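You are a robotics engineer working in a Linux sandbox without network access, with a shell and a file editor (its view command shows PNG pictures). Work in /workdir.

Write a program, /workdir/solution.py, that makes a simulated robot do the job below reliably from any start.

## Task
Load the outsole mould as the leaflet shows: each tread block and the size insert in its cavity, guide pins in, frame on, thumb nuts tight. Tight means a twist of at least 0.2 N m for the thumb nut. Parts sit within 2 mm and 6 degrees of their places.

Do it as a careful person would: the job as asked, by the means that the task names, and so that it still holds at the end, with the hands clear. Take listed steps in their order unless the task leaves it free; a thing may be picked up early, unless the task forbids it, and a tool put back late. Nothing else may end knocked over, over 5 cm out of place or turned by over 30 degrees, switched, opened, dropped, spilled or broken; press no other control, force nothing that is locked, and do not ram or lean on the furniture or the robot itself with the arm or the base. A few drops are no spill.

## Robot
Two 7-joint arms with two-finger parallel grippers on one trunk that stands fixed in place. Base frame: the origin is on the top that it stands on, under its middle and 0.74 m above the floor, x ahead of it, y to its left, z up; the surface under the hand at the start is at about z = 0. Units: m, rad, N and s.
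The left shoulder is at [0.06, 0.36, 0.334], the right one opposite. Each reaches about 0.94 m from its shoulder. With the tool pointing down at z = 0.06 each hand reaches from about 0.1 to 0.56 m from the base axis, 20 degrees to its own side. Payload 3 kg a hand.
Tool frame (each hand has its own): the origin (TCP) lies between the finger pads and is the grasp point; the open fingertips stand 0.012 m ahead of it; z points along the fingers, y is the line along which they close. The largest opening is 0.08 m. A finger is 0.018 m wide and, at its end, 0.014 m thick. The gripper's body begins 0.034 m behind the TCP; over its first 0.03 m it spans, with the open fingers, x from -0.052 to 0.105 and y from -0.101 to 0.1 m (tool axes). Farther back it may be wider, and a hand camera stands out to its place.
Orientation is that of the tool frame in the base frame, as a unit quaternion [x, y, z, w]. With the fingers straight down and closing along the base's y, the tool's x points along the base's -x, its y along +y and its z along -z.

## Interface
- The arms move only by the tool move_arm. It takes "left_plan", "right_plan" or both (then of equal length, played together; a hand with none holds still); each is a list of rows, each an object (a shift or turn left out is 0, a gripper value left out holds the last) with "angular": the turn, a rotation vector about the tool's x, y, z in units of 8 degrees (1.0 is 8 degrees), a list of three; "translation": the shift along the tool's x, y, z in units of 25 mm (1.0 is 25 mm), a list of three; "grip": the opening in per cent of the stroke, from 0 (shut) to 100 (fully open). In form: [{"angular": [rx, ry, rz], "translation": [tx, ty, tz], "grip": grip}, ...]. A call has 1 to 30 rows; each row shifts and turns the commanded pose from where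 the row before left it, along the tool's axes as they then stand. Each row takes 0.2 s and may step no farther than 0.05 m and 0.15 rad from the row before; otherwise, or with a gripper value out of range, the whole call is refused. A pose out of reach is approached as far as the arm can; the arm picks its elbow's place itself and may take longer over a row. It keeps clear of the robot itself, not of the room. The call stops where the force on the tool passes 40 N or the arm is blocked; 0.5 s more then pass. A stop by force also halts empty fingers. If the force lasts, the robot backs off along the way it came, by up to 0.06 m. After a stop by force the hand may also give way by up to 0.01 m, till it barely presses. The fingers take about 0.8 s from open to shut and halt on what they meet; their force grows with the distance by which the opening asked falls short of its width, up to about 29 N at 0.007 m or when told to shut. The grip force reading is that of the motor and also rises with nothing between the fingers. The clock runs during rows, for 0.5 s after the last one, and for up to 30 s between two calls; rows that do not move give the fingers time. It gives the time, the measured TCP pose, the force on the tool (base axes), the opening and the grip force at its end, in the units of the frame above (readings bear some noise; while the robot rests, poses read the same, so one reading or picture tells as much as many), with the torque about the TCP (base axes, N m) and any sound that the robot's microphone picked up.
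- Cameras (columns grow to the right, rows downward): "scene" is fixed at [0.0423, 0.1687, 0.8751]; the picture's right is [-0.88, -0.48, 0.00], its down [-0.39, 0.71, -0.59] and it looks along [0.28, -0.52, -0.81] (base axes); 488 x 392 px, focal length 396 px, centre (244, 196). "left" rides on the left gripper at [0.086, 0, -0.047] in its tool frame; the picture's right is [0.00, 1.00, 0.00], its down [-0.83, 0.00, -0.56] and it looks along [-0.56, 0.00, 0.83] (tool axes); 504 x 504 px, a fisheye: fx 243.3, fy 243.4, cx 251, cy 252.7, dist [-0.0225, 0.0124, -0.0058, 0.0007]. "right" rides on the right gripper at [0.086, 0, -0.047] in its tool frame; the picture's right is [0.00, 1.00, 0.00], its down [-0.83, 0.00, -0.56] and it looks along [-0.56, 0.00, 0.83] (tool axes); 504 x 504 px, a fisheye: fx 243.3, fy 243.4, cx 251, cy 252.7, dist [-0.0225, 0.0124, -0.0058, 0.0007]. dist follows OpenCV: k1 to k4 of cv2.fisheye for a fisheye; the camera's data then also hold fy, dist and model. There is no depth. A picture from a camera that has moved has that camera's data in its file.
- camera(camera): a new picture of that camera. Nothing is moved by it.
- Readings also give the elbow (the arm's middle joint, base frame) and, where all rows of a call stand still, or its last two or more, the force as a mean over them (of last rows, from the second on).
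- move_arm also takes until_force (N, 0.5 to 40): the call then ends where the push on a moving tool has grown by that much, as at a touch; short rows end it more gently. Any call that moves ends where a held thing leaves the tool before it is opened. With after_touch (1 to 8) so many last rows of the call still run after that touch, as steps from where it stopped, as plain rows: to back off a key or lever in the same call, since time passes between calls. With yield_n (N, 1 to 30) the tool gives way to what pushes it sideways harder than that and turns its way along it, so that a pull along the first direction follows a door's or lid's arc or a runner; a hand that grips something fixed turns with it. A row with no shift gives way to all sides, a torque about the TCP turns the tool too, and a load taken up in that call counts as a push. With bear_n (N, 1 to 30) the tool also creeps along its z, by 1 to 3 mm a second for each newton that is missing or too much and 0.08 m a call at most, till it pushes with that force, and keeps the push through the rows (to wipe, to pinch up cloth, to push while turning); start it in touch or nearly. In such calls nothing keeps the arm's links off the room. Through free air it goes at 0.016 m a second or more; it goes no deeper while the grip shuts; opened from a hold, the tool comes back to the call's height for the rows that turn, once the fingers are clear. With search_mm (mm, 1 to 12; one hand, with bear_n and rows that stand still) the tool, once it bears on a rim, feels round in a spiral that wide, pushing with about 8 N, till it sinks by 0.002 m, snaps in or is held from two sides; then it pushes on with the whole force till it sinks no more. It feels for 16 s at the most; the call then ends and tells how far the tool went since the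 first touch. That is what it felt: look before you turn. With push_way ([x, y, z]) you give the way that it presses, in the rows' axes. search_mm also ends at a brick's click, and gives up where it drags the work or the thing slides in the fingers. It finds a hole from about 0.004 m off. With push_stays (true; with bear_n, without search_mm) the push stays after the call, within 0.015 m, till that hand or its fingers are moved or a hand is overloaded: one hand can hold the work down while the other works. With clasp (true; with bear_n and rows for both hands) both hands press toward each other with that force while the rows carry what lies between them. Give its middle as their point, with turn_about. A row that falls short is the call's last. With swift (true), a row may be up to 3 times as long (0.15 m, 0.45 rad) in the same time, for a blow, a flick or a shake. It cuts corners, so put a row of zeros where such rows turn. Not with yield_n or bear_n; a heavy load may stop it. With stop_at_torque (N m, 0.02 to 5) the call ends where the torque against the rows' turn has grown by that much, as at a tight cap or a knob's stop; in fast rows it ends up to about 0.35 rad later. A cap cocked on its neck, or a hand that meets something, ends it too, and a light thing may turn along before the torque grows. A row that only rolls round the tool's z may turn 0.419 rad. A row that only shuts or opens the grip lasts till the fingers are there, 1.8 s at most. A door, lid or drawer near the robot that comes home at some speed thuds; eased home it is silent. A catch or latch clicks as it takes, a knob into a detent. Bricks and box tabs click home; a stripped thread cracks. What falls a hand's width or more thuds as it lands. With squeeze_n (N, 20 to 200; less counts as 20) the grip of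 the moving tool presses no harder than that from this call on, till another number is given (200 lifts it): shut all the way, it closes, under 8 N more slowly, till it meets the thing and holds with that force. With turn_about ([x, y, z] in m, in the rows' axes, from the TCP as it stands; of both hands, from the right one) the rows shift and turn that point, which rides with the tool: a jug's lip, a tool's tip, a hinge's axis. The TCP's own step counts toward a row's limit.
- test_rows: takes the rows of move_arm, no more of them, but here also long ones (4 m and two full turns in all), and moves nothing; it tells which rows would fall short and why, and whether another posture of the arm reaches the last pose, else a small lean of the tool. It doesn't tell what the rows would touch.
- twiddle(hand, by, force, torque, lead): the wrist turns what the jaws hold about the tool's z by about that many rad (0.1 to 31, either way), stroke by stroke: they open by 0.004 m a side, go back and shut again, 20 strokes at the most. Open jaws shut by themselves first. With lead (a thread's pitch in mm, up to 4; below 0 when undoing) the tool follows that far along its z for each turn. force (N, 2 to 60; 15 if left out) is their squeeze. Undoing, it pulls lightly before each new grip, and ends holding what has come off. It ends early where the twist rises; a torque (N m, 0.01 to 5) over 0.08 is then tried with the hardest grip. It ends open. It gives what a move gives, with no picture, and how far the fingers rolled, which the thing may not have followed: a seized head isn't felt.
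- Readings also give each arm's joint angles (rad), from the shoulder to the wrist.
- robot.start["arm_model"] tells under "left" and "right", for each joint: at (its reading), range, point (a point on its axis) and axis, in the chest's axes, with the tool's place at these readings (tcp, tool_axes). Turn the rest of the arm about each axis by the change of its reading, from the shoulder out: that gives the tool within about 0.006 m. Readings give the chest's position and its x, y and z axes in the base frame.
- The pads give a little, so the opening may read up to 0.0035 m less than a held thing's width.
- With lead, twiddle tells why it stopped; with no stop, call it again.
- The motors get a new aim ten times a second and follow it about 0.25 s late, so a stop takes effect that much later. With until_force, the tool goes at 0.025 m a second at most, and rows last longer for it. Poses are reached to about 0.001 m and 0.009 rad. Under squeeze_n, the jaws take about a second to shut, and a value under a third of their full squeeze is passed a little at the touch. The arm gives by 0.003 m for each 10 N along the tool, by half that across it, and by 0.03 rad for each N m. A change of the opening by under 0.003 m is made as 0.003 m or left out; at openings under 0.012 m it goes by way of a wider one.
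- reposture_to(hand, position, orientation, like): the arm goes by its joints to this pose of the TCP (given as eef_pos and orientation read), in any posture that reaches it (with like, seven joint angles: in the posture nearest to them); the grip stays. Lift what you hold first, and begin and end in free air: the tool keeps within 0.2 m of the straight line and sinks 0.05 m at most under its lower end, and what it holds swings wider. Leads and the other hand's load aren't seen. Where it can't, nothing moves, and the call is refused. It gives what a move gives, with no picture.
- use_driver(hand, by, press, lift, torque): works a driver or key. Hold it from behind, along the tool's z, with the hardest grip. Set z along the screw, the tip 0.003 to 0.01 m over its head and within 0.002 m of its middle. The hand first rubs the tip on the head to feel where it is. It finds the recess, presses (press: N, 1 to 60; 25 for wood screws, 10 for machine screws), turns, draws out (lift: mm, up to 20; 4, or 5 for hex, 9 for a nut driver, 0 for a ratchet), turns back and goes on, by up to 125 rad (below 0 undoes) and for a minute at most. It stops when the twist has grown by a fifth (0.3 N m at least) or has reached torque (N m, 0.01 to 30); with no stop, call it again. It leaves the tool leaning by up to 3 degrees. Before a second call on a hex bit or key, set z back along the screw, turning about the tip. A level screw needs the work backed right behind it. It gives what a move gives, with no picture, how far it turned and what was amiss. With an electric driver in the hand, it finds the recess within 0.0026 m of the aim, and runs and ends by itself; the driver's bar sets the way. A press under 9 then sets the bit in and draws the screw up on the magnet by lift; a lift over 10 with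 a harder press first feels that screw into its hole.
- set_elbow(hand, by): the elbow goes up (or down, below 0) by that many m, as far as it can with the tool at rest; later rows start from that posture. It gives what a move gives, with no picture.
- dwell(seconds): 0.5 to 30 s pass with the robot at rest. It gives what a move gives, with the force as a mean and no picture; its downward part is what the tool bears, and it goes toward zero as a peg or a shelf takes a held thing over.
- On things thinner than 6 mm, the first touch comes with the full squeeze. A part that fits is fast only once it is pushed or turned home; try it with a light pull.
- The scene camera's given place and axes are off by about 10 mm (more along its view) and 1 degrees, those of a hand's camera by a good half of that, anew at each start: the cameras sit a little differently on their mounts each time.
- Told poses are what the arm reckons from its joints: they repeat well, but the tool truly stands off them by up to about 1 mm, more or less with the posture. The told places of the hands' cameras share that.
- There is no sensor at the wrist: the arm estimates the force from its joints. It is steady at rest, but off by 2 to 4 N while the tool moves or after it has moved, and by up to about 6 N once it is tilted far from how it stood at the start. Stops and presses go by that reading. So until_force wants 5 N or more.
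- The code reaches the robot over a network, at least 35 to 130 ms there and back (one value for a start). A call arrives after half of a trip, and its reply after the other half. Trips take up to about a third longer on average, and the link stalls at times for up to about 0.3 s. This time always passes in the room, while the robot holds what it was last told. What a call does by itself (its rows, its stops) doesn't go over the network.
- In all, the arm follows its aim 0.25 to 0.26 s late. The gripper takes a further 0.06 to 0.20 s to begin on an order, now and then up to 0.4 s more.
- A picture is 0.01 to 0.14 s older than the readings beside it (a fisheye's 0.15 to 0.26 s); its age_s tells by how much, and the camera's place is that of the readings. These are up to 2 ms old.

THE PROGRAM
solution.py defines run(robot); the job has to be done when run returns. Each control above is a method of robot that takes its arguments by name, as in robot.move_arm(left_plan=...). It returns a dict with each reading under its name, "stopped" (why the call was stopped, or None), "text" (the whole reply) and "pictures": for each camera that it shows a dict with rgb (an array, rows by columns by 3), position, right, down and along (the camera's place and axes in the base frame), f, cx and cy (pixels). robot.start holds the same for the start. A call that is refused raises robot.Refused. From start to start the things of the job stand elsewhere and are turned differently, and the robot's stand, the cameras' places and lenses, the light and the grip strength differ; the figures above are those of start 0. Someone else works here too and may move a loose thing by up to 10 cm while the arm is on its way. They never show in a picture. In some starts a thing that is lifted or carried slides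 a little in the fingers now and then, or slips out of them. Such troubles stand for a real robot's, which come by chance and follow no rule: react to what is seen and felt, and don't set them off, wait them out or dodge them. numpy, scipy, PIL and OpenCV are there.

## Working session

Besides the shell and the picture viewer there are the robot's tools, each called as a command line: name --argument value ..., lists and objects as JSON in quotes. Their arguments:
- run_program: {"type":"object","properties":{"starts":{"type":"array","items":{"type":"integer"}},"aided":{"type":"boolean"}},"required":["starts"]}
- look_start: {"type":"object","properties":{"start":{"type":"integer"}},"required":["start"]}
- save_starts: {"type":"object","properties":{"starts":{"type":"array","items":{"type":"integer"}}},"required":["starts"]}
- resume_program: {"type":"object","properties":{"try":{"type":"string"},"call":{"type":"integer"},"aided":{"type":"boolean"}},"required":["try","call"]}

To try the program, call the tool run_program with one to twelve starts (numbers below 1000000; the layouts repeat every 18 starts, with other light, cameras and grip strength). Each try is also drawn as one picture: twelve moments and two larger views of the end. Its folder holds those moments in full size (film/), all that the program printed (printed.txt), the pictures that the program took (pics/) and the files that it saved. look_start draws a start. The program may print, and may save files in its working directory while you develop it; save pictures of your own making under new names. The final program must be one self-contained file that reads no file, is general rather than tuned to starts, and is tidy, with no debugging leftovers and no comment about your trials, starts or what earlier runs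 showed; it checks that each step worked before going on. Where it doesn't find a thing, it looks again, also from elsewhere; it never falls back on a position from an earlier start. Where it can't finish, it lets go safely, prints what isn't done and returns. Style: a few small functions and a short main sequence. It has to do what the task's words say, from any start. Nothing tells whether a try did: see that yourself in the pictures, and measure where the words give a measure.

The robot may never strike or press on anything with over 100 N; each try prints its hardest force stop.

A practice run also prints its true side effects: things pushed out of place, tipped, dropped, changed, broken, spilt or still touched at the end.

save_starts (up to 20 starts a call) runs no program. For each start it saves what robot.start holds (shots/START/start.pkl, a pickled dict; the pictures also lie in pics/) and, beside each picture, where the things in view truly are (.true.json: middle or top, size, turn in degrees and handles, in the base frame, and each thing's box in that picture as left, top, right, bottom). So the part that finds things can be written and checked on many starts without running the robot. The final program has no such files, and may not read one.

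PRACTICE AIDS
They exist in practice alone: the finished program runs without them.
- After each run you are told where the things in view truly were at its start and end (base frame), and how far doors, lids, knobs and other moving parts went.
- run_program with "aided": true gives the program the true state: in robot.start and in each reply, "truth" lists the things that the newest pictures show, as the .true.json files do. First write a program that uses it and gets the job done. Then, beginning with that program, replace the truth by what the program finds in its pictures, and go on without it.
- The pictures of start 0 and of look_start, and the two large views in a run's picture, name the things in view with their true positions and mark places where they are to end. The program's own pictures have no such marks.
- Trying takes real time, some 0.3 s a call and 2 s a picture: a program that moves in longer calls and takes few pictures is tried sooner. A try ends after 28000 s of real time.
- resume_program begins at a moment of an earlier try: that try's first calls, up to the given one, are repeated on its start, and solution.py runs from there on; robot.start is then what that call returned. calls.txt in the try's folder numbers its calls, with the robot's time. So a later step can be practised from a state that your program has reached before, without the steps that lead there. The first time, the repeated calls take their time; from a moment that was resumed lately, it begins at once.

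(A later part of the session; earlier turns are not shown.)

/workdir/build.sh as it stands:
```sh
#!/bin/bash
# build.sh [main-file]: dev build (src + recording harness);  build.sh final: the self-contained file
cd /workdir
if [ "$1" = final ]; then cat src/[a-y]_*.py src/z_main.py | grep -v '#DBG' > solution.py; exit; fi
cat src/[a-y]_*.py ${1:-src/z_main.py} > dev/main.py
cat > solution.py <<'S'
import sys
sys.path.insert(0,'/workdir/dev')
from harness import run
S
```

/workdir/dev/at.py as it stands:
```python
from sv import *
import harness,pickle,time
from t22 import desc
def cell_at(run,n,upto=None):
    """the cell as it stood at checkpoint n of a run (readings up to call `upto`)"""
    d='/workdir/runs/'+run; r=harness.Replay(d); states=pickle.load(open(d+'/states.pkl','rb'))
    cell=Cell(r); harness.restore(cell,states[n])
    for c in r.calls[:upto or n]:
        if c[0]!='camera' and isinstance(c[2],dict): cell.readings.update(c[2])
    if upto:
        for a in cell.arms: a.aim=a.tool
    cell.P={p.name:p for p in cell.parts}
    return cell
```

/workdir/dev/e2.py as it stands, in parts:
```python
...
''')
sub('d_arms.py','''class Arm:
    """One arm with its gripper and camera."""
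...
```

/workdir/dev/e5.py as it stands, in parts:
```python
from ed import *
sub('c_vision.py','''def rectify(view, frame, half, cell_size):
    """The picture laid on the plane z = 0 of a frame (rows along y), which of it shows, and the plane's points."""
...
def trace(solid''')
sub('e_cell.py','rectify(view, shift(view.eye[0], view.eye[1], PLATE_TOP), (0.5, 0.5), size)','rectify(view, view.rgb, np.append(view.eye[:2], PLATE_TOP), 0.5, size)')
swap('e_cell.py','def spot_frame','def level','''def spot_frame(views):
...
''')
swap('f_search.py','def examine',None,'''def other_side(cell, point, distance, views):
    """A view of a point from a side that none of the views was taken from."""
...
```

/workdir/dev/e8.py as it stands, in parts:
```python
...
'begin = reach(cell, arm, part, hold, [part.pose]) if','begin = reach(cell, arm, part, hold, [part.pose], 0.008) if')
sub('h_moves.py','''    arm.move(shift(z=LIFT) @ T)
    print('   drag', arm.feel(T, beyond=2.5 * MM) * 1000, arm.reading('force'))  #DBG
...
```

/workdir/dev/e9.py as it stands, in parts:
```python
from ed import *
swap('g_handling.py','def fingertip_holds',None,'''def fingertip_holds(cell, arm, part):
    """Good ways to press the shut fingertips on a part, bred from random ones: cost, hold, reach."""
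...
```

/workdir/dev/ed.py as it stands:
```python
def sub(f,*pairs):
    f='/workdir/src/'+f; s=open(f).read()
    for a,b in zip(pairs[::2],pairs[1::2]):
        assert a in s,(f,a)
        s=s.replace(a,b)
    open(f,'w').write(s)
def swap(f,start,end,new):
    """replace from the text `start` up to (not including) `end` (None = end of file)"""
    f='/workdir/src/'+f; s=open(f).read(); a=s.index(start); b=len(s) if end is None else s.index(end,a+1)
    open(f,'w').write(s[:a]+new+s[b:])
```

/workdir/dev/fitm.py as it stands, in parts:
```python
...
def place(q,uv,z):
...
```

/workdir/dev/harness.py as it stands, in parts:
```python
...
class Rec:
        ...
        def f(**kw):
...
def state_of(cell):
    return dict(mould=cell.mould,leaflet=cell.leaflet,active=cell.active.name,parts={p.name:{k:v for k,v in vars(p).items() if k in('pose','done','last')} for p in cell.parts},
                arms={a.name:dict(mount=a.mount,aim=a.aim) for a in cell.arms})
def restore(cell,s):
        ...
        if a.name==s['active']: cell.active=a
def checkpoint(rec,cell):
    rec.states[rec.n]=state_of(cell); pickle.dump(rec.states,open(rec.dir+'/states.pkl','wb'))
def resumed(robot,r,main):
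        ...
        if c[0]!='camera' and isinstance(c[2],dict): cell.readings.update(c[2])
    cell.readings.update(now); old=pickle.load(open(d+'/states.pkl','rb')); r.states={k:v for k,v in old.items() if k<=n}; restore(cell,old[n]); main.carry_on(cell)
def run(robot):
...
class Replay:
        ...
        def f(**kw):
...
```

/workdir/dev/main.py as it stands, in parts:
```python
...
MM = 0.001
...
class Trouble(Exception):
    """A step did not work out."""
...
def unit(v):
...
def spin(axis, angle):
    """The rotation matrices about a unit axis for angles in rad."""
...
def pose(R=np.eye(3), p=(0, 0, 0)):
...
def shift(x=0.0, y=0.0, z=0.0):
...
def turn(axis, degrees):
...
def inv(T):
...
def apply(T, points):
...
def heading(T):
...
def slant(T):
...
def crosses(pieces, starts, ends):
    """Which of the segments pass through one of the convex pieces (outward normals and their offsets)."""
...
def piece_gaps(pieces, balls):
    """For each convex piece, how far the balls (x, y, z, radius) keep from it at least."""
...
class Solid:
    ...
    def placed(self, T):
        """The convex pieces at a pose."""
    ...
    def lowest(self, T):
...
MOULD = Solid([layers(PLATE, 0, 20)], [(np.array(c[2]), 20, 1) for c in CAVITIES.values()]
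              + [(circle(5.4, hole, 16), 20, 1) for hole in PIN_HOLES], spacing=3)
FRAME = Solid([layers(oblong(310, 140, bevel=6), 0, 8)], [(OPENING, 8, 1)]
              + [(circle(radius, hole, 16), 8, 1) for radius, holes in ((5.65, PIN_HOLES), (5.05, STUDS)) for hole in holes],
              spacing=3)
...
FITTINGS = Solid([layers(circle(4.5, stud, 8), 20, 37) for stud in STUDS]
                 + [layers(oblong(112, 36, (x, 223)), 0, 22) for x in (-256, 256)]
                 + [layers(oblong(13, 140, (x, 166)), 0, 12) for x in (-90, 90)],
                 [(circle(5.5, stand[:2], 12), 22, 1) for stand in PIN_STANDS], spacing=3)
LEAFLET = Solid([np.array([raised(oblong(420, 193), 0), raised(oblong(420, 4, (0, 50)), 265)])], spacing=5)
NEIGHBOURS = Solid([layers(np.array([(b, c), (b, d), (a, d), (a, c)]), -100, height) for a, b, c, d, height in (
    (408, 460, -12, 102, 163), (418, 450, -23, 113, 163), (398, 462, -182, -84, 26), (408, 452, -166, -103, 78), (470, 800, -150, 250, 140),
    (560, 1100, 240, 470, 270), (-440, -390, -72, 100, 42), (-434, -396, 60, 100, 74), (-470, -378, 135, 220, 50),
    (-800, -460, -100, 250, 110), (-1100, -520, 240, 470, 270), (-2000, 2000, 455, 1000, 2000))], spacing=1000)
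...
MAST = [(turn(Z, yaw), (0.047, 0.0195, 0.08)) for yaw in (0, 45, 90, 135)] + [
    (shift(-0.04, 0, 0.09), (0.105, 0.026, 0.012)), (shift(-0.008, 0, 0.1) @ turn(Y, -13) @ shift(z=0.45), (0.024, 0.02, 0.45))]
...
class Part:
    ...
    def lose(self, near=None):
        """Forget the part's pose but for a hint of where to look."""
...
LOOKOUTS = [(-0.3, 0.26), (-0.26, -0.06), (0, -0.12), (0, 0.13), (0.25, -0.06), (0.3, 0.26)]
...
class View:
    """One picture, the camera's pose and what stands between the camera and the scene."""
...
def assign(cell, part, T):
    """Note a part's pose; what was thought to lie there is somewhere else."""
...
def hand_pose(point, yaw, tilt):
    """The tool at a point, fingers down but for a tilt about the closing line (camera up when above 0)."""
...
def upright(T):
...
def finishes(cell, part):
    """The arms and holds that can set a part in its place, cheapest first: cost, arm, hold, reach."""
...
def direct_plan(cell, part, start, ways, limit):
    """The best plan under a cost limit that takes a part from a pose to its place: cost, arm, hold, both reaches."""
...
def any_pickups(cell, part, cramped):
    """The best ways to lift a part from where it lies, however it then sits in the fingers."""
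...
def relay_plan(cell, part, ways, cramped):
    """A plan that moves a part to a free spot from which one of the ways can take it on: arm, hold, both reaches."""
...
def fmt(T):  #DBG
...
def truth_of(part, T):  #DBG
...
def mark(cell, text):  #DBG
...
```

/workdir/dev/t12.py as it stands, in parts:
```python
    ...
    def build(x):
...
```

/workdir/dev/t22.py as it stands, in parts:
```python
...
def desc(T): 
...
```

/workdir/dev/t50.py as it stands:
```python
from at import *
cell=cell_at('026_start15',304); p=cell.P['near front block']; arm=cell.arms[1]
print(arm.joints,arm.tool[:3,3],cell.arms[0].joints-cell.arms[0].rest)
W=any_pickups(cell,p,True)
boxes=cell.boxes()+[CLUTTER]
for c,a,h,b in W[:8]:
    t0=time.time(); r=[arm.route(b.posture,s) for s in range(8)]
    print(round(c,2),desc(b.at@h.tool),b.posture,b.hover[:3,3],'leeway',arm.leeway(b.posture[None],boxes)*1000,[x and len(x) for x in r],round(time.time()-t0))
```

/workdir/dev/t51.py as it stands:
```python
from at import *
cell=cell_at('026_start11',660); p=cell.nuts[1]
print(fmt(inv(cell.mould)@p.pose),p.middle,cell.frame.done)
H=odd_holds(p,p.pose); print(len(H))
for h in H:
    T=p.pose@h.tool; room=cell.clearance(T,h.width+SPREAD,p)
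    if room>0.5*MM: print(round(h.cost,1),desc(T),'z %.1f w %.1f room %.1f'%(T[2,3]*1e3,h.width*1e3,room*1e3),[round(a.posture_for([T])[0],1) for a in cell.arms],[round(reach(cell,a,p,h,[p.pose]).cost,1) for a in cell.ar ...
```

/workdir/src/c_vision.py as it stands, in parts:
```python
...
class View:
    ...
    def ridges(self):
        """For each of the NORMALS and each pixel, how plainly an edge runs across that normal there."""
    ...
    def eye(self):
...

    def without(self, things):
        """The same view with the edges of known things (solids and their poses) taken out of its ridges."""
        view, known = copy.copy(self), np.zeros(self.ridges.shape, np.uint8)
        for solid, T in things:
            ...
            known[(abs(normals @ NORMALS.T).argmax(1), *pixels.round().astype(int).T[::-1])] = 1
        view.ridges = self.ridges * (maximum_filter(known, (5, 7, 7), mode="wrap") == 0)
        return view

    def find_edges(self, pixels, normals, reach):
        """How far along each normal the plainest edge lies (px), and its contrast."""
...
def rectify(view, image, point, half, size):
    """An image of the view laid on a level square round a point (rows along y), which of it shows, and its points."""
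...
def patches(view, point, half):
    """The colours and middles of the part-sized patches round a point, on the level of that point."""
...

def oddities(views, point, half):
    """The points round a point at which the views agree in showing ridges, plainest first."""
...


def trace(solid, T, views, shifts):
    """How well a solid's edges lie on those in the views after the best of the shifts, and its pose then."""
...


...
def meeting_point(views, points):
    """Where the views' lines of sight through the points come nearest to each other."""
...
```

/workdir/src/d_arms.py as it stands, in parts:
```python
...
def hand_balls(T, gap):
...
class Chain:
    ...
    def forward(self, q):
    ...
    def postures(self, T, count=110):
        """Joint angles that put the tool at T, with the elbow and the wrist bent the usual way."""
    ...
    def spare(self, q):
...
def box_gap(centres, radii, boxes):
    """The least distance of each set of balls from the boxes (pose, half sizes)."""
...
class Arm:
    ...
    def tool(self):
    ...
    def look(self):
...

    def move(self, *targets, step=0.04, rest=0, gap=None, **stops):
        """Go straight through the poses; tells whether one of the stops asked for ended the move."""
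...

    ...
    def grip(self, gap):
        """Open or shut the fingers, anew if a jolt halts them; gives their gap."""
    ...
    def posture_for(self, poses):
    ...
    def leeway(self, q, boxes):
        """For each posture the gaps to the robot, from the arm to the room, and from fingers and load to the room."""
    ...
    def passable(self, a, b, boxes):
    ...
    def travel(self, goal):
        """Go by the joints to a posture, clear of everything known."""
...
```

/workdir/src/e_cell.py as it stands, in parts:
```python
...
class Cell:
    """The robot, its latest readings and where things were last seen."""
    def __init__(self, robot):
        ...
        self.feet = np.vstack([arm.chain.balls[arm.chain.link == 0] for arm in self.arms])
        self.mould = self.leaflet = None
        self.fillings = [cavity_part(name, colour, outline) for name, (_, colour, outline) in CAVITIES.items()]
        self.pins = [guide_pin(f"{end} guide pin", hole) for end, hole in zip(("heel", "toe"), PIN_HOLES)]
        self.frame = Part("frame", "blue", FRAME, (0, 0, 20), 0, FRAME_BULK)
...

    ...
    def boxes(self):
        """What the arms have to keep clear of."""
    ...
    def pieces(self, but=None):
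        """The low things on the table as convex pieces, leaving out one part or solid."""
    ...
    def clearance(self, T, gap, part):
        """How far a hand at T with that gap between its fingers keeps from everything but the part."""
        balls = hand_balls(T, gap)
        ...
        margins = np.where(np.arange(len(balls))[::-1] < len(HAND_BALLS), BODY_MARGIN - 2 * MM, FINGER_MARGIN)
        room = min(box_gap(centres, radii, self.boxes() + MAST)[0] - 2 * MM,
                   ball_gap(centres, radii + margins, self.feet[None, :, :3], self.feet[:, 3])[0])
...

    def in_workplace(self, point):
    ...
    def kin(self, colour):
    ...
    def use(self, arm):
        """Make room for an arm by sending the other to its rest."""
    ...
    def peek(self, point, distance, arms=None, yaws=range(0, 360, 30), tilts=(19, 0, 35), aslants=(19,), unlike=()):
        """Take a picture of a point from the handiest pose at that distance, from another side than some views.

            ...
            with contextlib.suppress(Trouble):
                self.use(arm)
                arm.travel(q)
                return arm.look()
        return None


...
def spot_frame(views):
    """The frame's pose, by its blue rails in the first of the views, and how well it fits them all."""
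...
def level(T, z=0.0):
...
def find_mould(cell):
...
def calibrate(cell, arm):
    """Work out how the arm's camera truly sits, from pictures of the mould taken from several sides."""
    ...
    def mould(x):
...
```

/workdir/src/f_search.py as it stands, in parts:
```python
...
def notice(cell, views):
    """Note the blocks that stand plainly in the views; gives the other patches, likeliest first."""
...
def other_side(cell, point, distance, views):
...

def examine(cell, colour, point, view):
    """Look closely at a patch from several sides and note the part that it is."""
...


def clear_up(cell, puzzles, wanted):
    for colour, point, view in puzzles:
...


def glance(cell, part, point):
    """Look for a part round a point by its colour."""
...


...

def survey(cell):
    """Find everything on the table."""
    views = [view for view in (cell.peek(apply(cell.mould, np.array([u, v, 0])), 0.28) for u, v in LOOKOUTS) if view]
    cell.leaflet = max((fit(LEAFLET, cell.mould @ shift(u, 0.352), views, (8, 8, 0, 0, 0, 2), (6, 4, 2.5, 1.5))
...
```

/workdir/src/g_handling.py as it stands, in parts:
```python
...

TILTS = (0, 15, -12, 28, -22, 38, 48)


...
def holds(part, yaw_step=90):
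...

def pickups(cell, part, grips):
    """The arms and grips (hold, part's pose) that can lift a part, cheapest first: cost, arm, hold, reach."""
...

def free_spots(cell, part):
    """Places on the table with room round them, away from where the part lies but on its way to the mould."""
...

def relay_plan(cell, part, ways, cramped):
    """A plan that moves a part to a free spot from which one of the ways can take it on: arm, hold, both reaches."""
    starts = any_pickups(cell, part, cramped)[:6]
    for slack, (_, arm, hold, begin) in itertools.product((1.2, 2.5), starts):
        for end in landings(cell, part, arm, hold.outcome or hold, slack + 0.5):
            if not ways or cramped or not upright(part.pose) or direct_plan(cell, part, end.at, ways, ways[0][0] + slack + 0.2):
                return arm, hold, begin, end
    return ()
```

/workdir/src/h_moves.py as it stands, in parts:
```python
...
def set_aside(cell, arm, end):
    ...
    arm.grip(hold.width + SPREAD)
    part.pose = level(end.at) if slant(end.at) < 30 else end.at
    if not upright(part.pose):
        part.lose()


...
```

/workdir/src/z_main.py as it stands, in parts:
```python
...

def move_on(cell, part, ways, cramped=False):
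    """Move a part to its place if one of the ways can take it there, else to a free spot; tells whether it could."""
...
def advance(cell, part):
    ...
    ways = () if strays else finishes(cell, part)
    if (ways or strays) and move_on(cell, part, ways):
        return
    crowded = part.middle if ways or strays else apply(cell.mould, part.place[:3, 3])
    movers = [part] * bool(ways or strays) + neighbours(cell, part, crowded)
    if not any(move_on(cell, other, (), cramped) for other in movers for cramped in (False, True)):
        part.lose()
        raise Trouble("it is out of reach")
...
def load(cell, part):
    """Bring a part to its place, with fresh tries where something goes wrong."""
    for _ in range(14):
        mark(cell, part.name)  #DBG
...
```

```bash
cd /workdir/dev && cat > t58.py <<'E'
from at import *
cell=cell_at('026_start15',304); p=cell.P['near front block']; arm=cell.arms[1]
W=any_pickups(cell,p,True); boxes=cell.boxes()+[CLUTTER]; goal=W[1][3].posture; pickle.dump([w[3].posture for w in W[:8]],open('g15.pkl','wb'))
print(arm.chain.least,arm.chain.most,goal)
for rise,out in itertools.product((.03,.07,.14,.24),(0,.05,.1,.2)):
    T=arm.chain.forward(goal)[0]; q=arm.chain.postures(shift(*rise*Z+out*unit(T[:3,3]*[1,1,0]-arm.chain.foot))@T)
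    if not len(q): print(rise,out,'none'); continue
    q=q[abs(q-goal).sum(1).argmin()]
    print(rise,out,q,'spare %.2f'%arm.chain.spare(q),arm.leeway(q[None],boxes)[0]*1e3,arm.passable(q,goal,boxes),arm.passable(arm.rest,q,boxes),arm.leeway(np.linspace(arm.rest,q,30),boxes).min(0)*1e3)
E
OMP_NUM_THREADS=1 python t58.py
```

```text
[-2.86 -1.73 -2.    0.57 -1.65  0.02 -3.65] [2.86 1.73 2.   3.04 1.65 3.12 2.08] [ 0.9   1.27 -1.55  2.96  1.31  1.55 -0.65]
0.03 0 [ 0.94  1.36 -1.67  2.96  1.22  1.65 -0.65] spare 0.08 [ 8.23 29.13 63.28] True False [  0.85 -35.99   6.97]
0.03 0.05 [ 0.77  1.3  -1.63  2.81  1.21  1.61 -0.65] spare 0.23 [52.23 -4.5  13.77] True False [ 40.12 -45.89   1.38]
0.03 0.1 [ 0.62  1.33 -1.6   2.65  1.22  1.65 -0.65] spare 0.38 [ 70.54  -7.32 -26.78] False False [ 70.54 -58.74 -26.78]
0.03 0.2 [ 0.36  1.37 -1.55  2.33  1.24  1.7  -0.6 ] spare 0.36 [ 99.92  12.44 -25.45] False False [ 77.71 -58.52 -40.95]
0.07 0 [ 0.99  1.29 -1.87  2.96  1.03  1.64 -0.6 ] spare 0.08 [-3.73 46.75 66.89] False False [-10.41 -36.5   26.99]
0.07 0.05 [ 0.82  1.21 -1.8   2.81  1.04  1.59 -0.6 ] spare 0.20 [33.63 31.35 22.95] False False [ 32.32 -40.79  21.4 ]
0.07 0.1 [ 0.66  1.21 -1.72  2.65  1.06  1.61 -0.6 ] spare 0.28 [70.58 32.66 -8.42] False False [ 70.58 -49.16  -9.45]
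0.07 0.2 [ 0.39  1.19 -1.61  2.34  1.08  1.63 -0.55] spare 0.39 [99.78 52.44 14.55] False False [ 77.71 -46.4  -32.19]
0.14 0 [-0.48 -0.97 -0.71  2.95 -0.4   1.38  0.66] spare 0.09 [ 17.27 107.07 100.44] False True [ 17.27 107.07  99.99]
0.14 0.05 [ 0.74  1.47 -1.97  2.72  0.94  1.91 -0.71] spare 0.03 [ 10.49 100.16  68.96] False False [ 10.49 -39.09  45.4 ]
0.14 0.1 [ 0.68  1.25 -1.92  2.59  0.92  1.76 -0.6 ] spare 0.08 [ 59.69 102.37  61.56] False False [ 59.08 -33.77  13.03]
0.14 0.2 [ 0.41  1.2  -1.77  2.29  0.98  1.77 -0.55] spare 0.23 [103.87 117.88  79.4 ] False False [ 77.71 -29.48 -33.65]
0.24 0 [-0.63 -0.98 -0.42  2.76 -0.17  1.63  0.55] spare 0.28 [ 53.87 203.59 180.47] False True [ 53.87 203.59 179.88]
0.24 0.05 [-0.52 -0.81 -0.51  2.65 -0.19  1.55  0.55] spare 0.39 [ 71.03 199.87 164.67] False True [ 71.03 199.87 164.67]
0.24 0.1 [-0.22 -0.75 -0.77  2.52 -0.3   1.53  0.66] spare 0.52 [ 83.86 201.06 161.62] False True [ 77.71 201.06 161.62]
0.24 0.2 [ 0.39  1.17 -1.96  2.15  0.85  1.95 -0.55] spare 0.04 [114.22 160.49 170.79] False False [ 77.71   7.69 -11.48]
```

```bash
cd /workdir/dev && sed -i 's/^print(fmt(inv(cell.mould)@p.pose)/p.pose=cell.mould@shift(.1757,-.0538,.018)@turn(Y,178); print(fmt(inv(cell.mould)@p.pose)/' t51.py && OMP_NUM_THREADS=1 python t51.py | head -70
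```

```text
[175.7 -53.8 18.0 | -0.0 178.0 0.0] [ 0.19 -0.53  0.01] True
84
```

```bash
cd /workdir/dev && cat >> t51.py <<'E'
for h in H[::3]:
    T=p.pose@h.tool; b=hand_balls(T,h.width+SPREAD)
    print(desc(T),'yaw %.0f z %.1f w %.1f'%(heading(T),T[2,3]*1e3,h.width*1e3),'room %.1f'%(cell.clearance(T,h.width+SPREAD,p)*1e3),'boxes',[round(box_gap(b[None,:,:3],b[:,3],[x])[0]*1e3,1) for x in cell.boxes()[:1]],'pieces %.1f'%(piece_gaps(cell.pieces(p),b).min()*1e3))
E
OMP_NUM_THREADS=1 python t51.py | head -70
```

```text
[175.7 -53.8 18.0 | -0.0 178.0 0.0] [ 0.19 -0.53  0.01] True
84
lean to 89 by 25, side 0 yaw 90 z 13.5 w 26.2 room -1.8 boxes [np.float64(0.2)] pieces -23.0
lean to 89 by 0, side 0 yaw 90 z 12.2 w 26.2 room -1.8 boxes [np.float64(0.2)] pieces 9.1
lean to -90 by 44, side 0 yaw 90 z 13.4 w 26.2 room -1.8 boxes [np.float64(0.2)] pieces 10.1
lean to 119 by 14, side 0 yaw 120 z 13.2 w 26.3 room -25.7 boxes [np.float64(0.2)] pieces -7.5
lean to -60 by 29, side 0 yaw 120 z 13.6 w 26.3 room -1.8 boxes [np.float64(0.2)] pieces -2.9
lean to 149 by 21, side 0 yaw 150 z 13.5 w 26.4 room -18.0 boxes [np.float64(0.2)] pieces -10.2
lean to -30 by 14, side 0 yaw 150 z 13.2 w 26.4 room -1.8 boxes [np.float64(0.2)] pieces -10.4
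lean to 179 by 24, side 0 yaw 180 z 13.5 w 26.5 room -1.8 boxes [np.float64(0.2)] pieces -11.1
lean to 175 by 0, side 0 yaw 180 z 12.2 w 26.5 room -1.8 boxes [np.float64(0.2)] pieces -11.1
lean to 0 by 44, side 0 yaw 180 z 13.4 w 26.5 room -1.8 boxes [np.float64(0.2)] pieces -12.5
lean to -150 by 14, side 0 yaw -150 z 13.2 w 26.4 room -1.8 boxes [np.float64(0.2)] pieces -10.4
lean to 29 by 29, side 0 yaw -150 z 13.6 w 26.4 room -1.8 boxes [np.float64(0.2)] pieces -10.2
lean to -120 by 21, side 0 yaw -120 z 13.5 w 26.3 room -1.8 boxes [np.float64(0.2)] pieces 1.8
lean to 59 by 14, side 0 yaw -120 z 13.2 w 26.3 room -1.8 boxes [np.float64(0.2)] pieces -3.3
lean to -90 by 25, side 0 yaw -90 z 13.5 w 26.2 room -1.8 boxes [np.float64(0.2)] pieces 10.5
lean to -90 by 0, side 0 yaw -90 z 12.2 w 26.2 room -1.8 boxes [np.float64(0.2)] pieces 5.7
lean to 89 by 44, side 0 yaw -90 z 13.4 w 26.2 room -13.3 boxes [np.float64(0.2)] pieces -14.8
lean to -60 by 14, side 0 yaw -60 z 13.2 w 26.3 room -1.8 boxes [np.float64(0.2)] pieces -2.3
lean to 119 by 29, side 0 yaw -60 z 13.6 w 26.3 room -1.8 boxes [np.float64(0.2)] pieces -9.1
lean to -30 by 21, side 0 yaw -30 z 13.5 w 26.4 room -1.8 boxes [np.float64(0.2)] pieces -10.6
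lean to 149 by 14, side 0 yaw -30 z 13.2 w 26.4 room -1.8 boxes [np.float64(0.2)] pieces -10.1
lean to 0 by 24, side 0 yaw -0 z 13.5 w 26.5 room -1.8 boxes [np.float64(0.2)] pieces -11.1
lean to 4 by 0, side 0 yaw -0 z 12.2 w 26.5 room -1.8 boxes [np.float64(0.2)] pieces -11.1
lean to 179 by 44, side 0 yaw -0 z 13.4 w 26.5 room -17.0 boxes [np.float64(0.2)] pieces -11.9
lean to 29 by 14, side 0 yaw 30 z 13.2 w 26.4 room -1.8 boxes [np.float64(0.2)] pieces -10.1
lean to -150 by 29, side 0 yaw 30 z 13.6 w 26.4 room -2.9 boxes [np.float64(0.2)] pieces -10.7
lean to 59 by 21, side 0 yaw 60 z 13.5 w 26.3 room -3.4 boxes [np.float64(0.2)] pieces -13.4
lean to -120 by 14, side 0 yaw 60 z 13.2 w 26.3 room -1.8 boxes [np.float64(0.2)] pieces 2.1
```

```bash
cd /workdir/dev && python - <<'E'
from ed import *
sub('e_cell.py','room = min(box_gap(centres, radii, self.boxes() + MAST)[0] - 2 * MM,','room = min(box_gap(centres, radii, self.boxes()[1:] + MAST)[0] - 2 * MM,',
'keeps from everything but the part."""','keeps from all that stands on the table but the part."""')
sub('z_main.py','for _ in range(14):','for _ in range(30):')
E
cd .. && ./build.sh && cd dev && cat > t59.py <<'E'
from at import *
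cell=cell_at('026_start11',660); p=cell.nuts[1]
p.pose=cell.mould@shift(.1757,-.0538,.018)@turn(Y,180)
W=finishes(cell,p)
for k in range(5):
    if upright(p.pose):
        r=direct_plan(cell,p,p.pose,W,W[0][0]+2.5); print('direct',bool(r))
        if r: break
    t0=time.time(); arm,h,b,e=relay_plan(cell,p,W,False); print(arm.name,desc(b.at@h.tool),'|',desc(e.at@h.tool),'slant',slant(b.at),slant(e.at),e.at[:3,3],round(time.time()-t0))
    s=slant(e.at); p.pose=level(e.at) if s<30 else e.at
    if s>=30:
        want=90 if s<125 else 180; ax=unit(np.cross(Z,e.at[:3,2])); T=pose(spin(ax,np.radians(want-s))@e.at[:3,:3],e.at[:3,3]); assign(cell,p,shift(z=-p.solid.lowest(T))@T)
E
OMP_NUM_THREADS=1 python t59.py; grep -h -B1 -A8 'relay.*thumb nut' ../runs/026_start{5,6,11}/log.txt | cut -c1-170 | head -70
```

```text
right lean to -90 by 44, side 0 | lean to -135 by 28, side 0 slant 180.0 107.00000000000001 [ 0.09 -0.57  0.02] 1
right lean to -135 by 29, side 0 | lean to -135 by 59, side 0 slant 89.99999999999999 59.999999999999986 [ 0.21 -0.6   0.02] 1
right lean to 44 by 29, side 0 | lean to -135 by 28, side 0 slant 90.0 31.99999999999999 [ 0.09 -0.56  0.  ] 1
right lean to -135 by 29, side 0 | lean to -135 by 59, side 0 slant 90.00000000000004 60.000000000000036 [ 0.21 -0.6   0.02] 1
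right lean to 45 by 29, side 0 | lean to -135 by 28, side 0 slant 90.00000000000001 31.99999999999999 [ 0.09 -0.56  0.  ] 0
near thumb nut call 466 t 903
   relay near thumb nut right tilt 0 60 slant 66 6 width 26 0.3 0.5 1.6 
   confirm near thumb nut 0.42 [2.0 0.0 4.5 | -0.8 -0.1 0.3] TRUE [-0.7  0.3  0.2] yaw 90 tilt 90
near thumb nut: it is not where it was seen
near thumb nut call 470 t 912
   examined near thumb nut 0.67 slant 89 [-229.5   25.9   12.2] 3 True TRUE [-0.2  0.6  0.8] yaw 147 tilt 90
   relay near thumb nut right tilt 15 60 slant 89 14 width 26 0.3 1.0 1.6 
   confirm near thumb nut 0.70 [-0.1 -1.0 1.4 | -2.2 0.7 -0.1] TRUE [ 1.2  0.3 -0.2] yaw 173 tilt 90
   grip 24.5 of 26.2 [0.1 -0.0 -0.1 | 0.2 -0.1 0.0]
near thumb nut call 489 t 952
   direct near thumb nut right tilt 12 12 slant 0 0 width 26 0.5 0.4 1.0 150
   confirm near thumb nut 0.73 [-2.3 0.9 0.0 | 0.0 0.0 -0.0] TRUE [-1.6  1.3 -0. ] yaw 94 tilt 0
   grip 25.9 of 26.2 [0.5 0.4 0.3 | 0.0 0.0 0.0]
   mould 0.91 [0.4 0.9 -0.1 | -0.0 0.1 -0.3]
   down [-0.0 -1.4 8.3 | -0.2 -0.1 0.0] [-4.2 -1.1  3. ] TRUE [-1.2  0.1  8. ] yaw 102 tilt 0
--
far thumb nut call 418 t 736
   relay far thumb nut left tilt 0 56 slant 56 0 width 26 0.0 0.6 1.3 
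   confirm far thumb nut 0.69 [0.3 0.2 0.5 | 0.4 -0.1 -0.3] TRUE none
   grip 24.5 of 26.2 [0.5 -0.4 -0.0 | 0.1 0.0 -0.1]
far thumb nut call 433 t 760
   direct far thumb nut left tilt 0 0 slant 0 0 width 26 0.0 0.4 0.9 210
   confirm far thumb nut 0.70 [1.1 0.2 0.0 | -0.0 0.0 -0.0] TRUE none
   grip 25.7 of 26.2 [0.2 -0.3 0.0 | -0.1 -0.2 0.1]
   mould 0.89 [1.2 0.5 0.1 | 0.0 -0.1 -0.0]
   down [0.6 1.3 8.5 | -0.0 0.1 -0.0] [4.1 0.  3.5] TRUE none
--
size insert call 53 t 108
   relay far thumb nut left tilt 45 28 slant 92 19 width 26 1.8 1.4 1.0 
   confirm far thumb nut 0.70 [0.1 -2.0 1.3 | -2.1 -1.0 0.0] TRUE [-0.1  0.8  0.7] yaw -33 tilt 89
   grip 24.3 of 26.2 [-0.1 0.0 0.6 | 0.3 0.1 -0.1]
size insert call 66 t 137
   direct size insert left tilt 12 12 slant 0 0 width 22 0.5 0.5 1.3 
   confirm size insert 0.73 [0.6 -2.2 -0.1 | 0.1 -0.0 0.9] TRUE [0.2 1.2 0.1] yaw -1 tilt 0
   grip 21.2 of 22.0 [-0.2 0.9 -0.3 | -0.1 -0.3 -0.0]
   mould 0.82 [-0.4 -1.0 0.7 | 0.1 0.1 0.1]
   down -0.4 [-0.1 0.7 -0.4 | 0.1 0.1 -0.2] [ 1.2 -3.1  2. ] TRUE [ 1.   0.  -0.7] yaw -0 tilt 0
```

```bash
cd /workdir/dev && cp -r ../src ../src_026 && python - <<'E'
from ed import *
swap('g_handling.py','def pickups(','def free_spots(','''def grips(part, at, cramped=False):
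    """The ways to lift a part from a pose, however it then sits in the fingers, best first: hold, turnover."""
    if upright(at):
        found = [(hold, np.eye(4)) for hold in (cramped_holds(part) if cramped else holds(part, 15))]
    else:
        found = [(hold, over) for over in part.turnovers for hold in odd_holds(part, at @ over)]
    return sorted(found, key=lambda grip: grip[0].cost)


def pickups(cell, part, at, options):
    """The arms and those of the grips that can lift a part from a pose, cheapest first: cost, arm, hold, reach."""
    ways = []
    for (hold, over), arm in itertools.product(options, cell.arms):
        if hold.cost < min([way[0] for way in ways], default=np.inf) + 0.6:
            begin = reach(cell, arm, part, hold, alike(part, at @ over))
            ways += [(hold.cost + begin.cost, arm, hold, begin)] * bool(np.isfinite(begin.cost))
    return sorted(ways, key=lambda way: way[0])


''')
swap('g_handling.py','def relay_plan(',None,'''def relay_plan(cell, part, ways, cramped):
    """A plan that moves a part to a free spot, if possible a handy one for its next move: arm, hold, both reaches."""
    starts = pickups(cell, part, part.pose, grips(part, part.pose, cramped))[:6]
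    for slack, (_, arm, hold, begin) in itertools.product((1.2, 2.5, np.inf), starts):
        lying = set_down(part, (hold.outcome or hold).tool)
        further = grips(part, lying)[:6] if slant(lying) > TOPPLE else []
        for end in landings(cell, part, arm, hold.outcome or hold, slack + 0.5):
            if further:
                handy = any(way[3].cost < slack for way in pickups(cell, part, end.at, further))
            else:
                handy = not ways or direct_plan(cell, part, level(end.at), ways, ways[0][0] + slack + 0.2)
            if handy or slack == np.inf:
                return arm, hold, begin, end
    return ()
''')
sub('g_handling.py','TILTS = (0, 15, -12, 28, -22, 38, 48)','TILTS = (0, 15, -12, 28, -22, 38, 48)\nTOPPLE = 30')
sub('h_moves.py','''    part.pose = level(end.at) if slant(end.at) < 30 else end.at
    if not upright(part.pose):
        part.lose()
''','''    part.pose = level(end.at)
    if slant(end.at) > TOPPLE:
        part.lose(apply(end.at, part.solid.centre))
''')
sub('z_main.py','''    if (ways or strays) and move_on(cell, part, ways):
        return
    crowded = part.middle if ways or strays else apply(cell.mould, part.place[:3, 3])
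    movers = [part] * bool(ways or strays) + neighbours(cell, part, crowded)
    if not any(move_on(cell, other, (), cramped) for other in movers for cramped in (False, True)):
''','''    crowded = part.middle if ways or strays else apply(cell.mould, part.place[:3, 3])
    movers = [(part, ways)] * bool(ways or strays) + [(other, ()) for other in neighbours(cell, part, crowded)]
    if not any(move_on(cell, *mover, cramped) for mover in movers for cramped in (False, True)):
''','def move_on(cell, part, ways, cramped=False):','def move_on(cell, part, ways, cramped):')
# ---- search
sub('c_vision.py','''    def without(self, things):
        """The same view with the edges of known things (solids and their poses) taken out of its ridges."""
''','''    def without(self, things, earlier=None):
        """The same view less the ridges of known things (solids and poses) and of an earlier view from the same pose."""
''','''        view.ridges = self.ridges * (maximum_filter(known, (5, 7, 7), mode="wrap") == 0)
''','''        view.ridges = self.ridges * (maximum_filter(known, (5, 7, 7), mode="wrap") == 0)
        if earlier:
            view.ridges *= maximum_filter(earlier.ridges, (3, 5, 5), mode="wrap") < 0.75 * self.ridges
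''')
swap('c_vision.py','def oddities(','def trace(','''def oddities(views, point, half, heights):
    """The points round a point, at some heights, at which the views agree in showing ridges: plainness, point."""
    size, scores, grids = 2 * MM, [], []
    for height in heights:
        maps = []
        for view in views:
            flat, seen, grid = rectify(view, (view.ridges.max(0) - 0.22).clip(0, 0.2), np.append(point[:2], height), half, size)
            maps.append(np.where(seen, cv2.GaussianBlur(flat * seen, (0, 0), 4.5), np.nan))
        scores.append(np.sqrt(abs(np.nan_to_num(np.sort(maps * (1 + (len(maps) == 1)), 0)[:2]).prod(0))))
        grids.append(grid)
    scores = np.array(scores)
    peaks = (scores == maximum_filter(scores, 13)) & (scores > 0.008)
    return list(zip(scores[peaks], np.array(grids)[peaks]))


''')
sub('e_cell.py','''                arm.travel(q)
                return arm.look()
        return None
''','''                return arm.look_from(q)
        return None
''','''                self.use(arm)
                return arm.look_from''','''                return arm.look_from''','''        self.mould = self.leaflet = None
''','''        self.mould = self.leaflet = None
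        self.overview = []
''')
sub('d_arms.py','''    def move(self, *targets''','''    def look_from(self, q):
        """Take a picture from a posture; the view tells how to take it again."""
        self.cell.use(self)
        self.travel(q)
        view = self.look()
        view.again = functools.partial(self.look_from, q)
        return view

    def move(self, *targets''')
swap('f_search.py','def examine(','def clear_up(','''def above_mould(cell, point, view):
    """A point near the table, or where the line of sight to it meets what lies on the mould."""
    hidden = crosses(MOULD.placed(cell.mould), point[None], view.eye)[0]
    return point + hidden * (view.eye - point) * 0.018 / (view.eye[2] - point[2])


def examine(cell, colour, point, view):
    """Look closely at a patch from several sides and note the part that it is."""
    views, points, point = [], [], above_mould(cell, point, view)
    for _ in range(3):
        view = other_side(cell, point, 0.16, views)
        near = view and sorted((p for c, p in patches(view, point, 0.03) if c == colour), key=lambda p: np.linalg.norm(p - point))
        if not near:
            break
        views.append(view)
        points.append(near[0])
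        point = meeting_point(views, points)
    if views:
        identify(cell, [part for part in cell.kin(colour) if part.pose is None], [point], views, 0.4 if views[1:] else 0.6)


''')
swap('f_search.py','def glance(','def survey(','''def all_round(cell, point, distance):
    views = []
    for _ in range(3):
        views += filter(None, [other_side(cell, point, distance, views)])
    return views


def bare(cell, view, earlier=None):
    """A view that shows only the edges which nothing known explains."""
    known = [(MOULD, cell.mould), (MOULD, shift(z=-6 * MM) @ cell.mould), (FITTINGS, cell.mould)]
    known += [(part.solid, part.pose) for part in cell.parts if part.pose is not None]
    known += [(FRAME, shift(z=-8 * MM) @ cell.frame.pose)] if cell.frame.pose is not None else []
    view = view.without(known, earlier)
    view.screens = view.screens + LEAFLET.placed(cell.leaflet) + NEIGHBOURS.placed(cell.mould)
    return view


def plainest(cell, spots):
    """The points of the spots (plainness, point) in the workplace, plainest first and with no two close together."""
    points = []
    for _, point in sorted(spots, key=lambda spot: -spot[0]):
        if cell.in_workplace(point) and all(np.linalg.norm(point - other) > 0.02 for other in points):
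            points.append(point)
    return points


def scrutinise(cell, part, point):
    """Look closely from several sides for a part at a point, by the edges that nothing known explains."""
    views = [bare(cell, view) for view in all_round(cell, point, 0.16)]
    if views[1:]:
        identify(cell, [part], plainest(cell, oddities(views, point, 0.04, np.arange(5, 45, 5) * MM))[:2], views, 0.45)


def glance(cell, part, point):
    """Look for a part round a point."""
    if part is cell.frame:
        views = all_round(cell, point * [1, 1, 0], 0.22)
        T, share = max([spot_frame(views[i:] + views[:i]) for i in range(len(views))] + [(None, 0.5)], key=lambda f: f[1])
        print('   frame', round(share, 2), T is not None and (fmt(inv(cell.mould) @ T), truth_of(part, T)))  #DBG
        part.pose = T
    elif part in cell.pins:
        scrutinise(cell, part, point * [1, 1, 0] + 0.02 * Z)
    else:
        clear_up(cell, notice(cell, filter(None, [cell.peek(point * [1, 1, 0], 0.25)])), [part])


def hunt(cell, part):
    """Look over the whole table again: first at what is new since the survey, then at all that is unexplained."""
    pairs = []
    for earlier in cell.overview:
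        with contextlib.suppress(Trouble):
            pairs.append((earlier.again(), earlier))
    puzzles = notice(cell, [view for view, _ in pairs])
    for compare in (True, False):
        spots = [(plainness, above_mould(cell, point, view)) for view, earlier in pairs for plainness, point in oddities(
            [bare(cell, view, earlier if compare else None)], view.eye, 0.8 * view.eye[2], [12 * MM])]
        print('   spots', [(round(s * 1000), *(apply(inv(cell.mould), p)[:2] * 1000).round().astype(int).tolist()) for s, p in sorted(spots, key=lambda s: -s[0])[:8]], 'call', REC.n) if part.pose is None else 0  #DBG
        for point in plainest(cell, spots)[:4]:
            if part.pose is None:
                scrutinise(cell, part, point)
        clear_up(cell, puzzles * compare, [part])


def find(cell, part):
    """Make sure of where a part is: look round where it was last, then all over the table, then from elsewhere."""
    if part.pose is None and part.last is not None:
        glance(cell, part, part.last)
    if part.pose is None and part is not cell.frame:
        hunt(cell, part)
    for u, v in LOOKOUTS:
        if part.pose is None:
            glance(cell, part, apply(cell.mould, np.array([u, v, 0])))
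    if part.pose is None:
        part.stuck, part.last = part.last is None, None
        raise Trouble("it is not to be seen")


''')
sub('f_search.py','''    views = [view for view in (cell.peek(apply''','''    cell.overview = views = [view for view in (cell.peek(apply''')
E
cd .. && ./build.sh && cd dev && sed -i 's/any_pickups(cell,p,\(True\|False\))/pickups(cell,p,p.pose,grips(p,p.pose,\1))/g' t46.py t50.py t58.py && OMP_NUM_THREADS=1 python t59.py
```

```text
right lean to -90 by 44, side 0 | lean to -135 by 28, side 0 slant 180.0 107.00000000000001 [ 0.27 -0.6   0.02] 1
right lean to 44 by 25, side 0 | lean to 45 by 59, side 0 slant 89.99999999999999 4.999999999999919 [ 0.37 -0.38  0.01] 5
direct True
```

```bash
cd /workdir/dev && sed -n '1,/^def carry_on/p' ../src/z_main.py | head -n -1 > /tmp/head.py && cat > drop_tail.py <<'E'
DROPS={}
_insert=insert
def insert(cell, arm, end):
    part=arm.load.part; rng=cell.dev
    if DROPS.get(part.name):
        DROPS[part.name]-=1
        for _ in range(50):
            kind=rng.choice(['frame','mould','table','table'])
            u,v={'frame':(rng.uniform(-.14,.14),rng.uniform(.1,.21)),'mould':(rng.uniform(-.16,.16),rng.uniform(-.07,.08)),'table':(rng.uniform(-.3,.3),rng.uniform(-.15,.2))}[kind]
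            p=apply(cell.mould,np.array([u,v,rng.uniform(.1,.18)]))
            if not cell.in_workplace(p*[1,1,0]+.01*Z): continue
            cost,q=arm.posture_for([hand_pose(p,rng.uniform(0,360),rng.uniform(0,50))])
            if cost<1.5 and arm.leeway(q,cell.boxes())[0].min()>.03: break
        arm.travel(q); print('   DROP',kind,(np.array([u,v,p[2]])*1000).round(),'call',REC.n)
        arm.grip(.04); part.lose(arm.tool[:3,3]); arm.move(arm.aim,rest=4)
        raise Trouble('dropped on purpose')
    _insert(cell,arm,end)
TEST=['size insert','near breast block','near ball block','far front block','far breast block','toe block','heel guide pin']
def carry_on(cell):
    cell.dev=np.random.default_rng(int(abs(cell.mould[1,3])*1e6)+REC.n)
    for part in cell.parts:
        if part.name in TEST and not part.done:
            DROPS[part.name]=1
            try: load(cell, part)
            except Trouble as trouble: print(f"Stopped: {trouble}.")
    mark(cell,'end'); stand_clear(cell)
    print("Not done:", ", ".join(part.name for part in cell.parts if not part.done and part.name in TEST) or "nothing")
def run(robot):
    cell = Cell(robot)
    find_mould(cell)
    for arm in cell.arms[::-1]:
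        calibrate(cell, arm)
    survey(cell)
    carry_on(cell)
E
cat > mkdrop.sh <<'E'
cd /workdir/dev; (sed -n '1,/^def carry_on/p' ../src/z_main.py | head -n -1 | sed 's/range(30)/range(9)/'; cat drop_tail.py) > m_drop.py; cd ..; ./build.sh dev/m_drop.py
E
python - <<'E'
s=open('/workdir/dev/harness.py').read()
s=s.replace("return dict(mould=cell.mould,","return dict(overview=[(v.again.func.__self__.name,v.again.args[0],v.n) for v in cell.overview],mould=cell.mould,")
s=s.replace("def checkpoint(rec,cell):","""def restore_overview(cell,s,calls,main):
    import functools
    for name,q,n in s.get('overview',[]):
        arm=cell.arms[name=='right']; v=main.View(calls[n-1][2]['pictures'][name],arm.mount); v.n=n; v.again=functools.partial(arm.look_from,q); cell.overview.append(v)
def checkpoint(rec,cell):""")
s=s.replace("restore(cell,old[n]); main","restore(cell,old[n]); restore_overview(cell,old[n],calls,main); main")
open('/workdir/dev/harness.py','w').write(s)
from ed import *
sub('d_arms.py','''        view.again = functools''','''        view.n = REC.n  #DBG
        view.again = functools''')
E
bash mkdrop.sh; cat sv.py | head -20
```

```text
from ba import *
import harness
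def survey_data(s):
    d=pickle.load(open(f'/workdir/runs/009_start{s}/survey.pkl','rb'))
    vs=[revive(v) for v in d['views'] if v is not None]
    for v in vs: v.screens=hand_screen(.08).placed(v.tool)
    return vs,d['mould']
def truths(s):
    import truth
    out={(t['name'],tuple(t['centre'])):t for t in truth.things(s)}
    import glob,json
    for f in glob.glob(f'/workdir/runs/009_start{s}/pics/*.true.json'):
        for t in json.load(open(f))['things']: out[(t['name'],tuple(t['centre']))]=t
    st,calls=harness.load(f'/workdir/runs/009_start{s}')
    for c in calls:
        if isinstance(c[2],dict):
            for t in c[2].get('truth',[]) or []:
                if isinstance(t,dict): out[(t['name'],tuple(t['centre']))]=t
    return list(out.values())
STARTS=[0,1,2,4,5,6,8,11,12,14,16,17]
```

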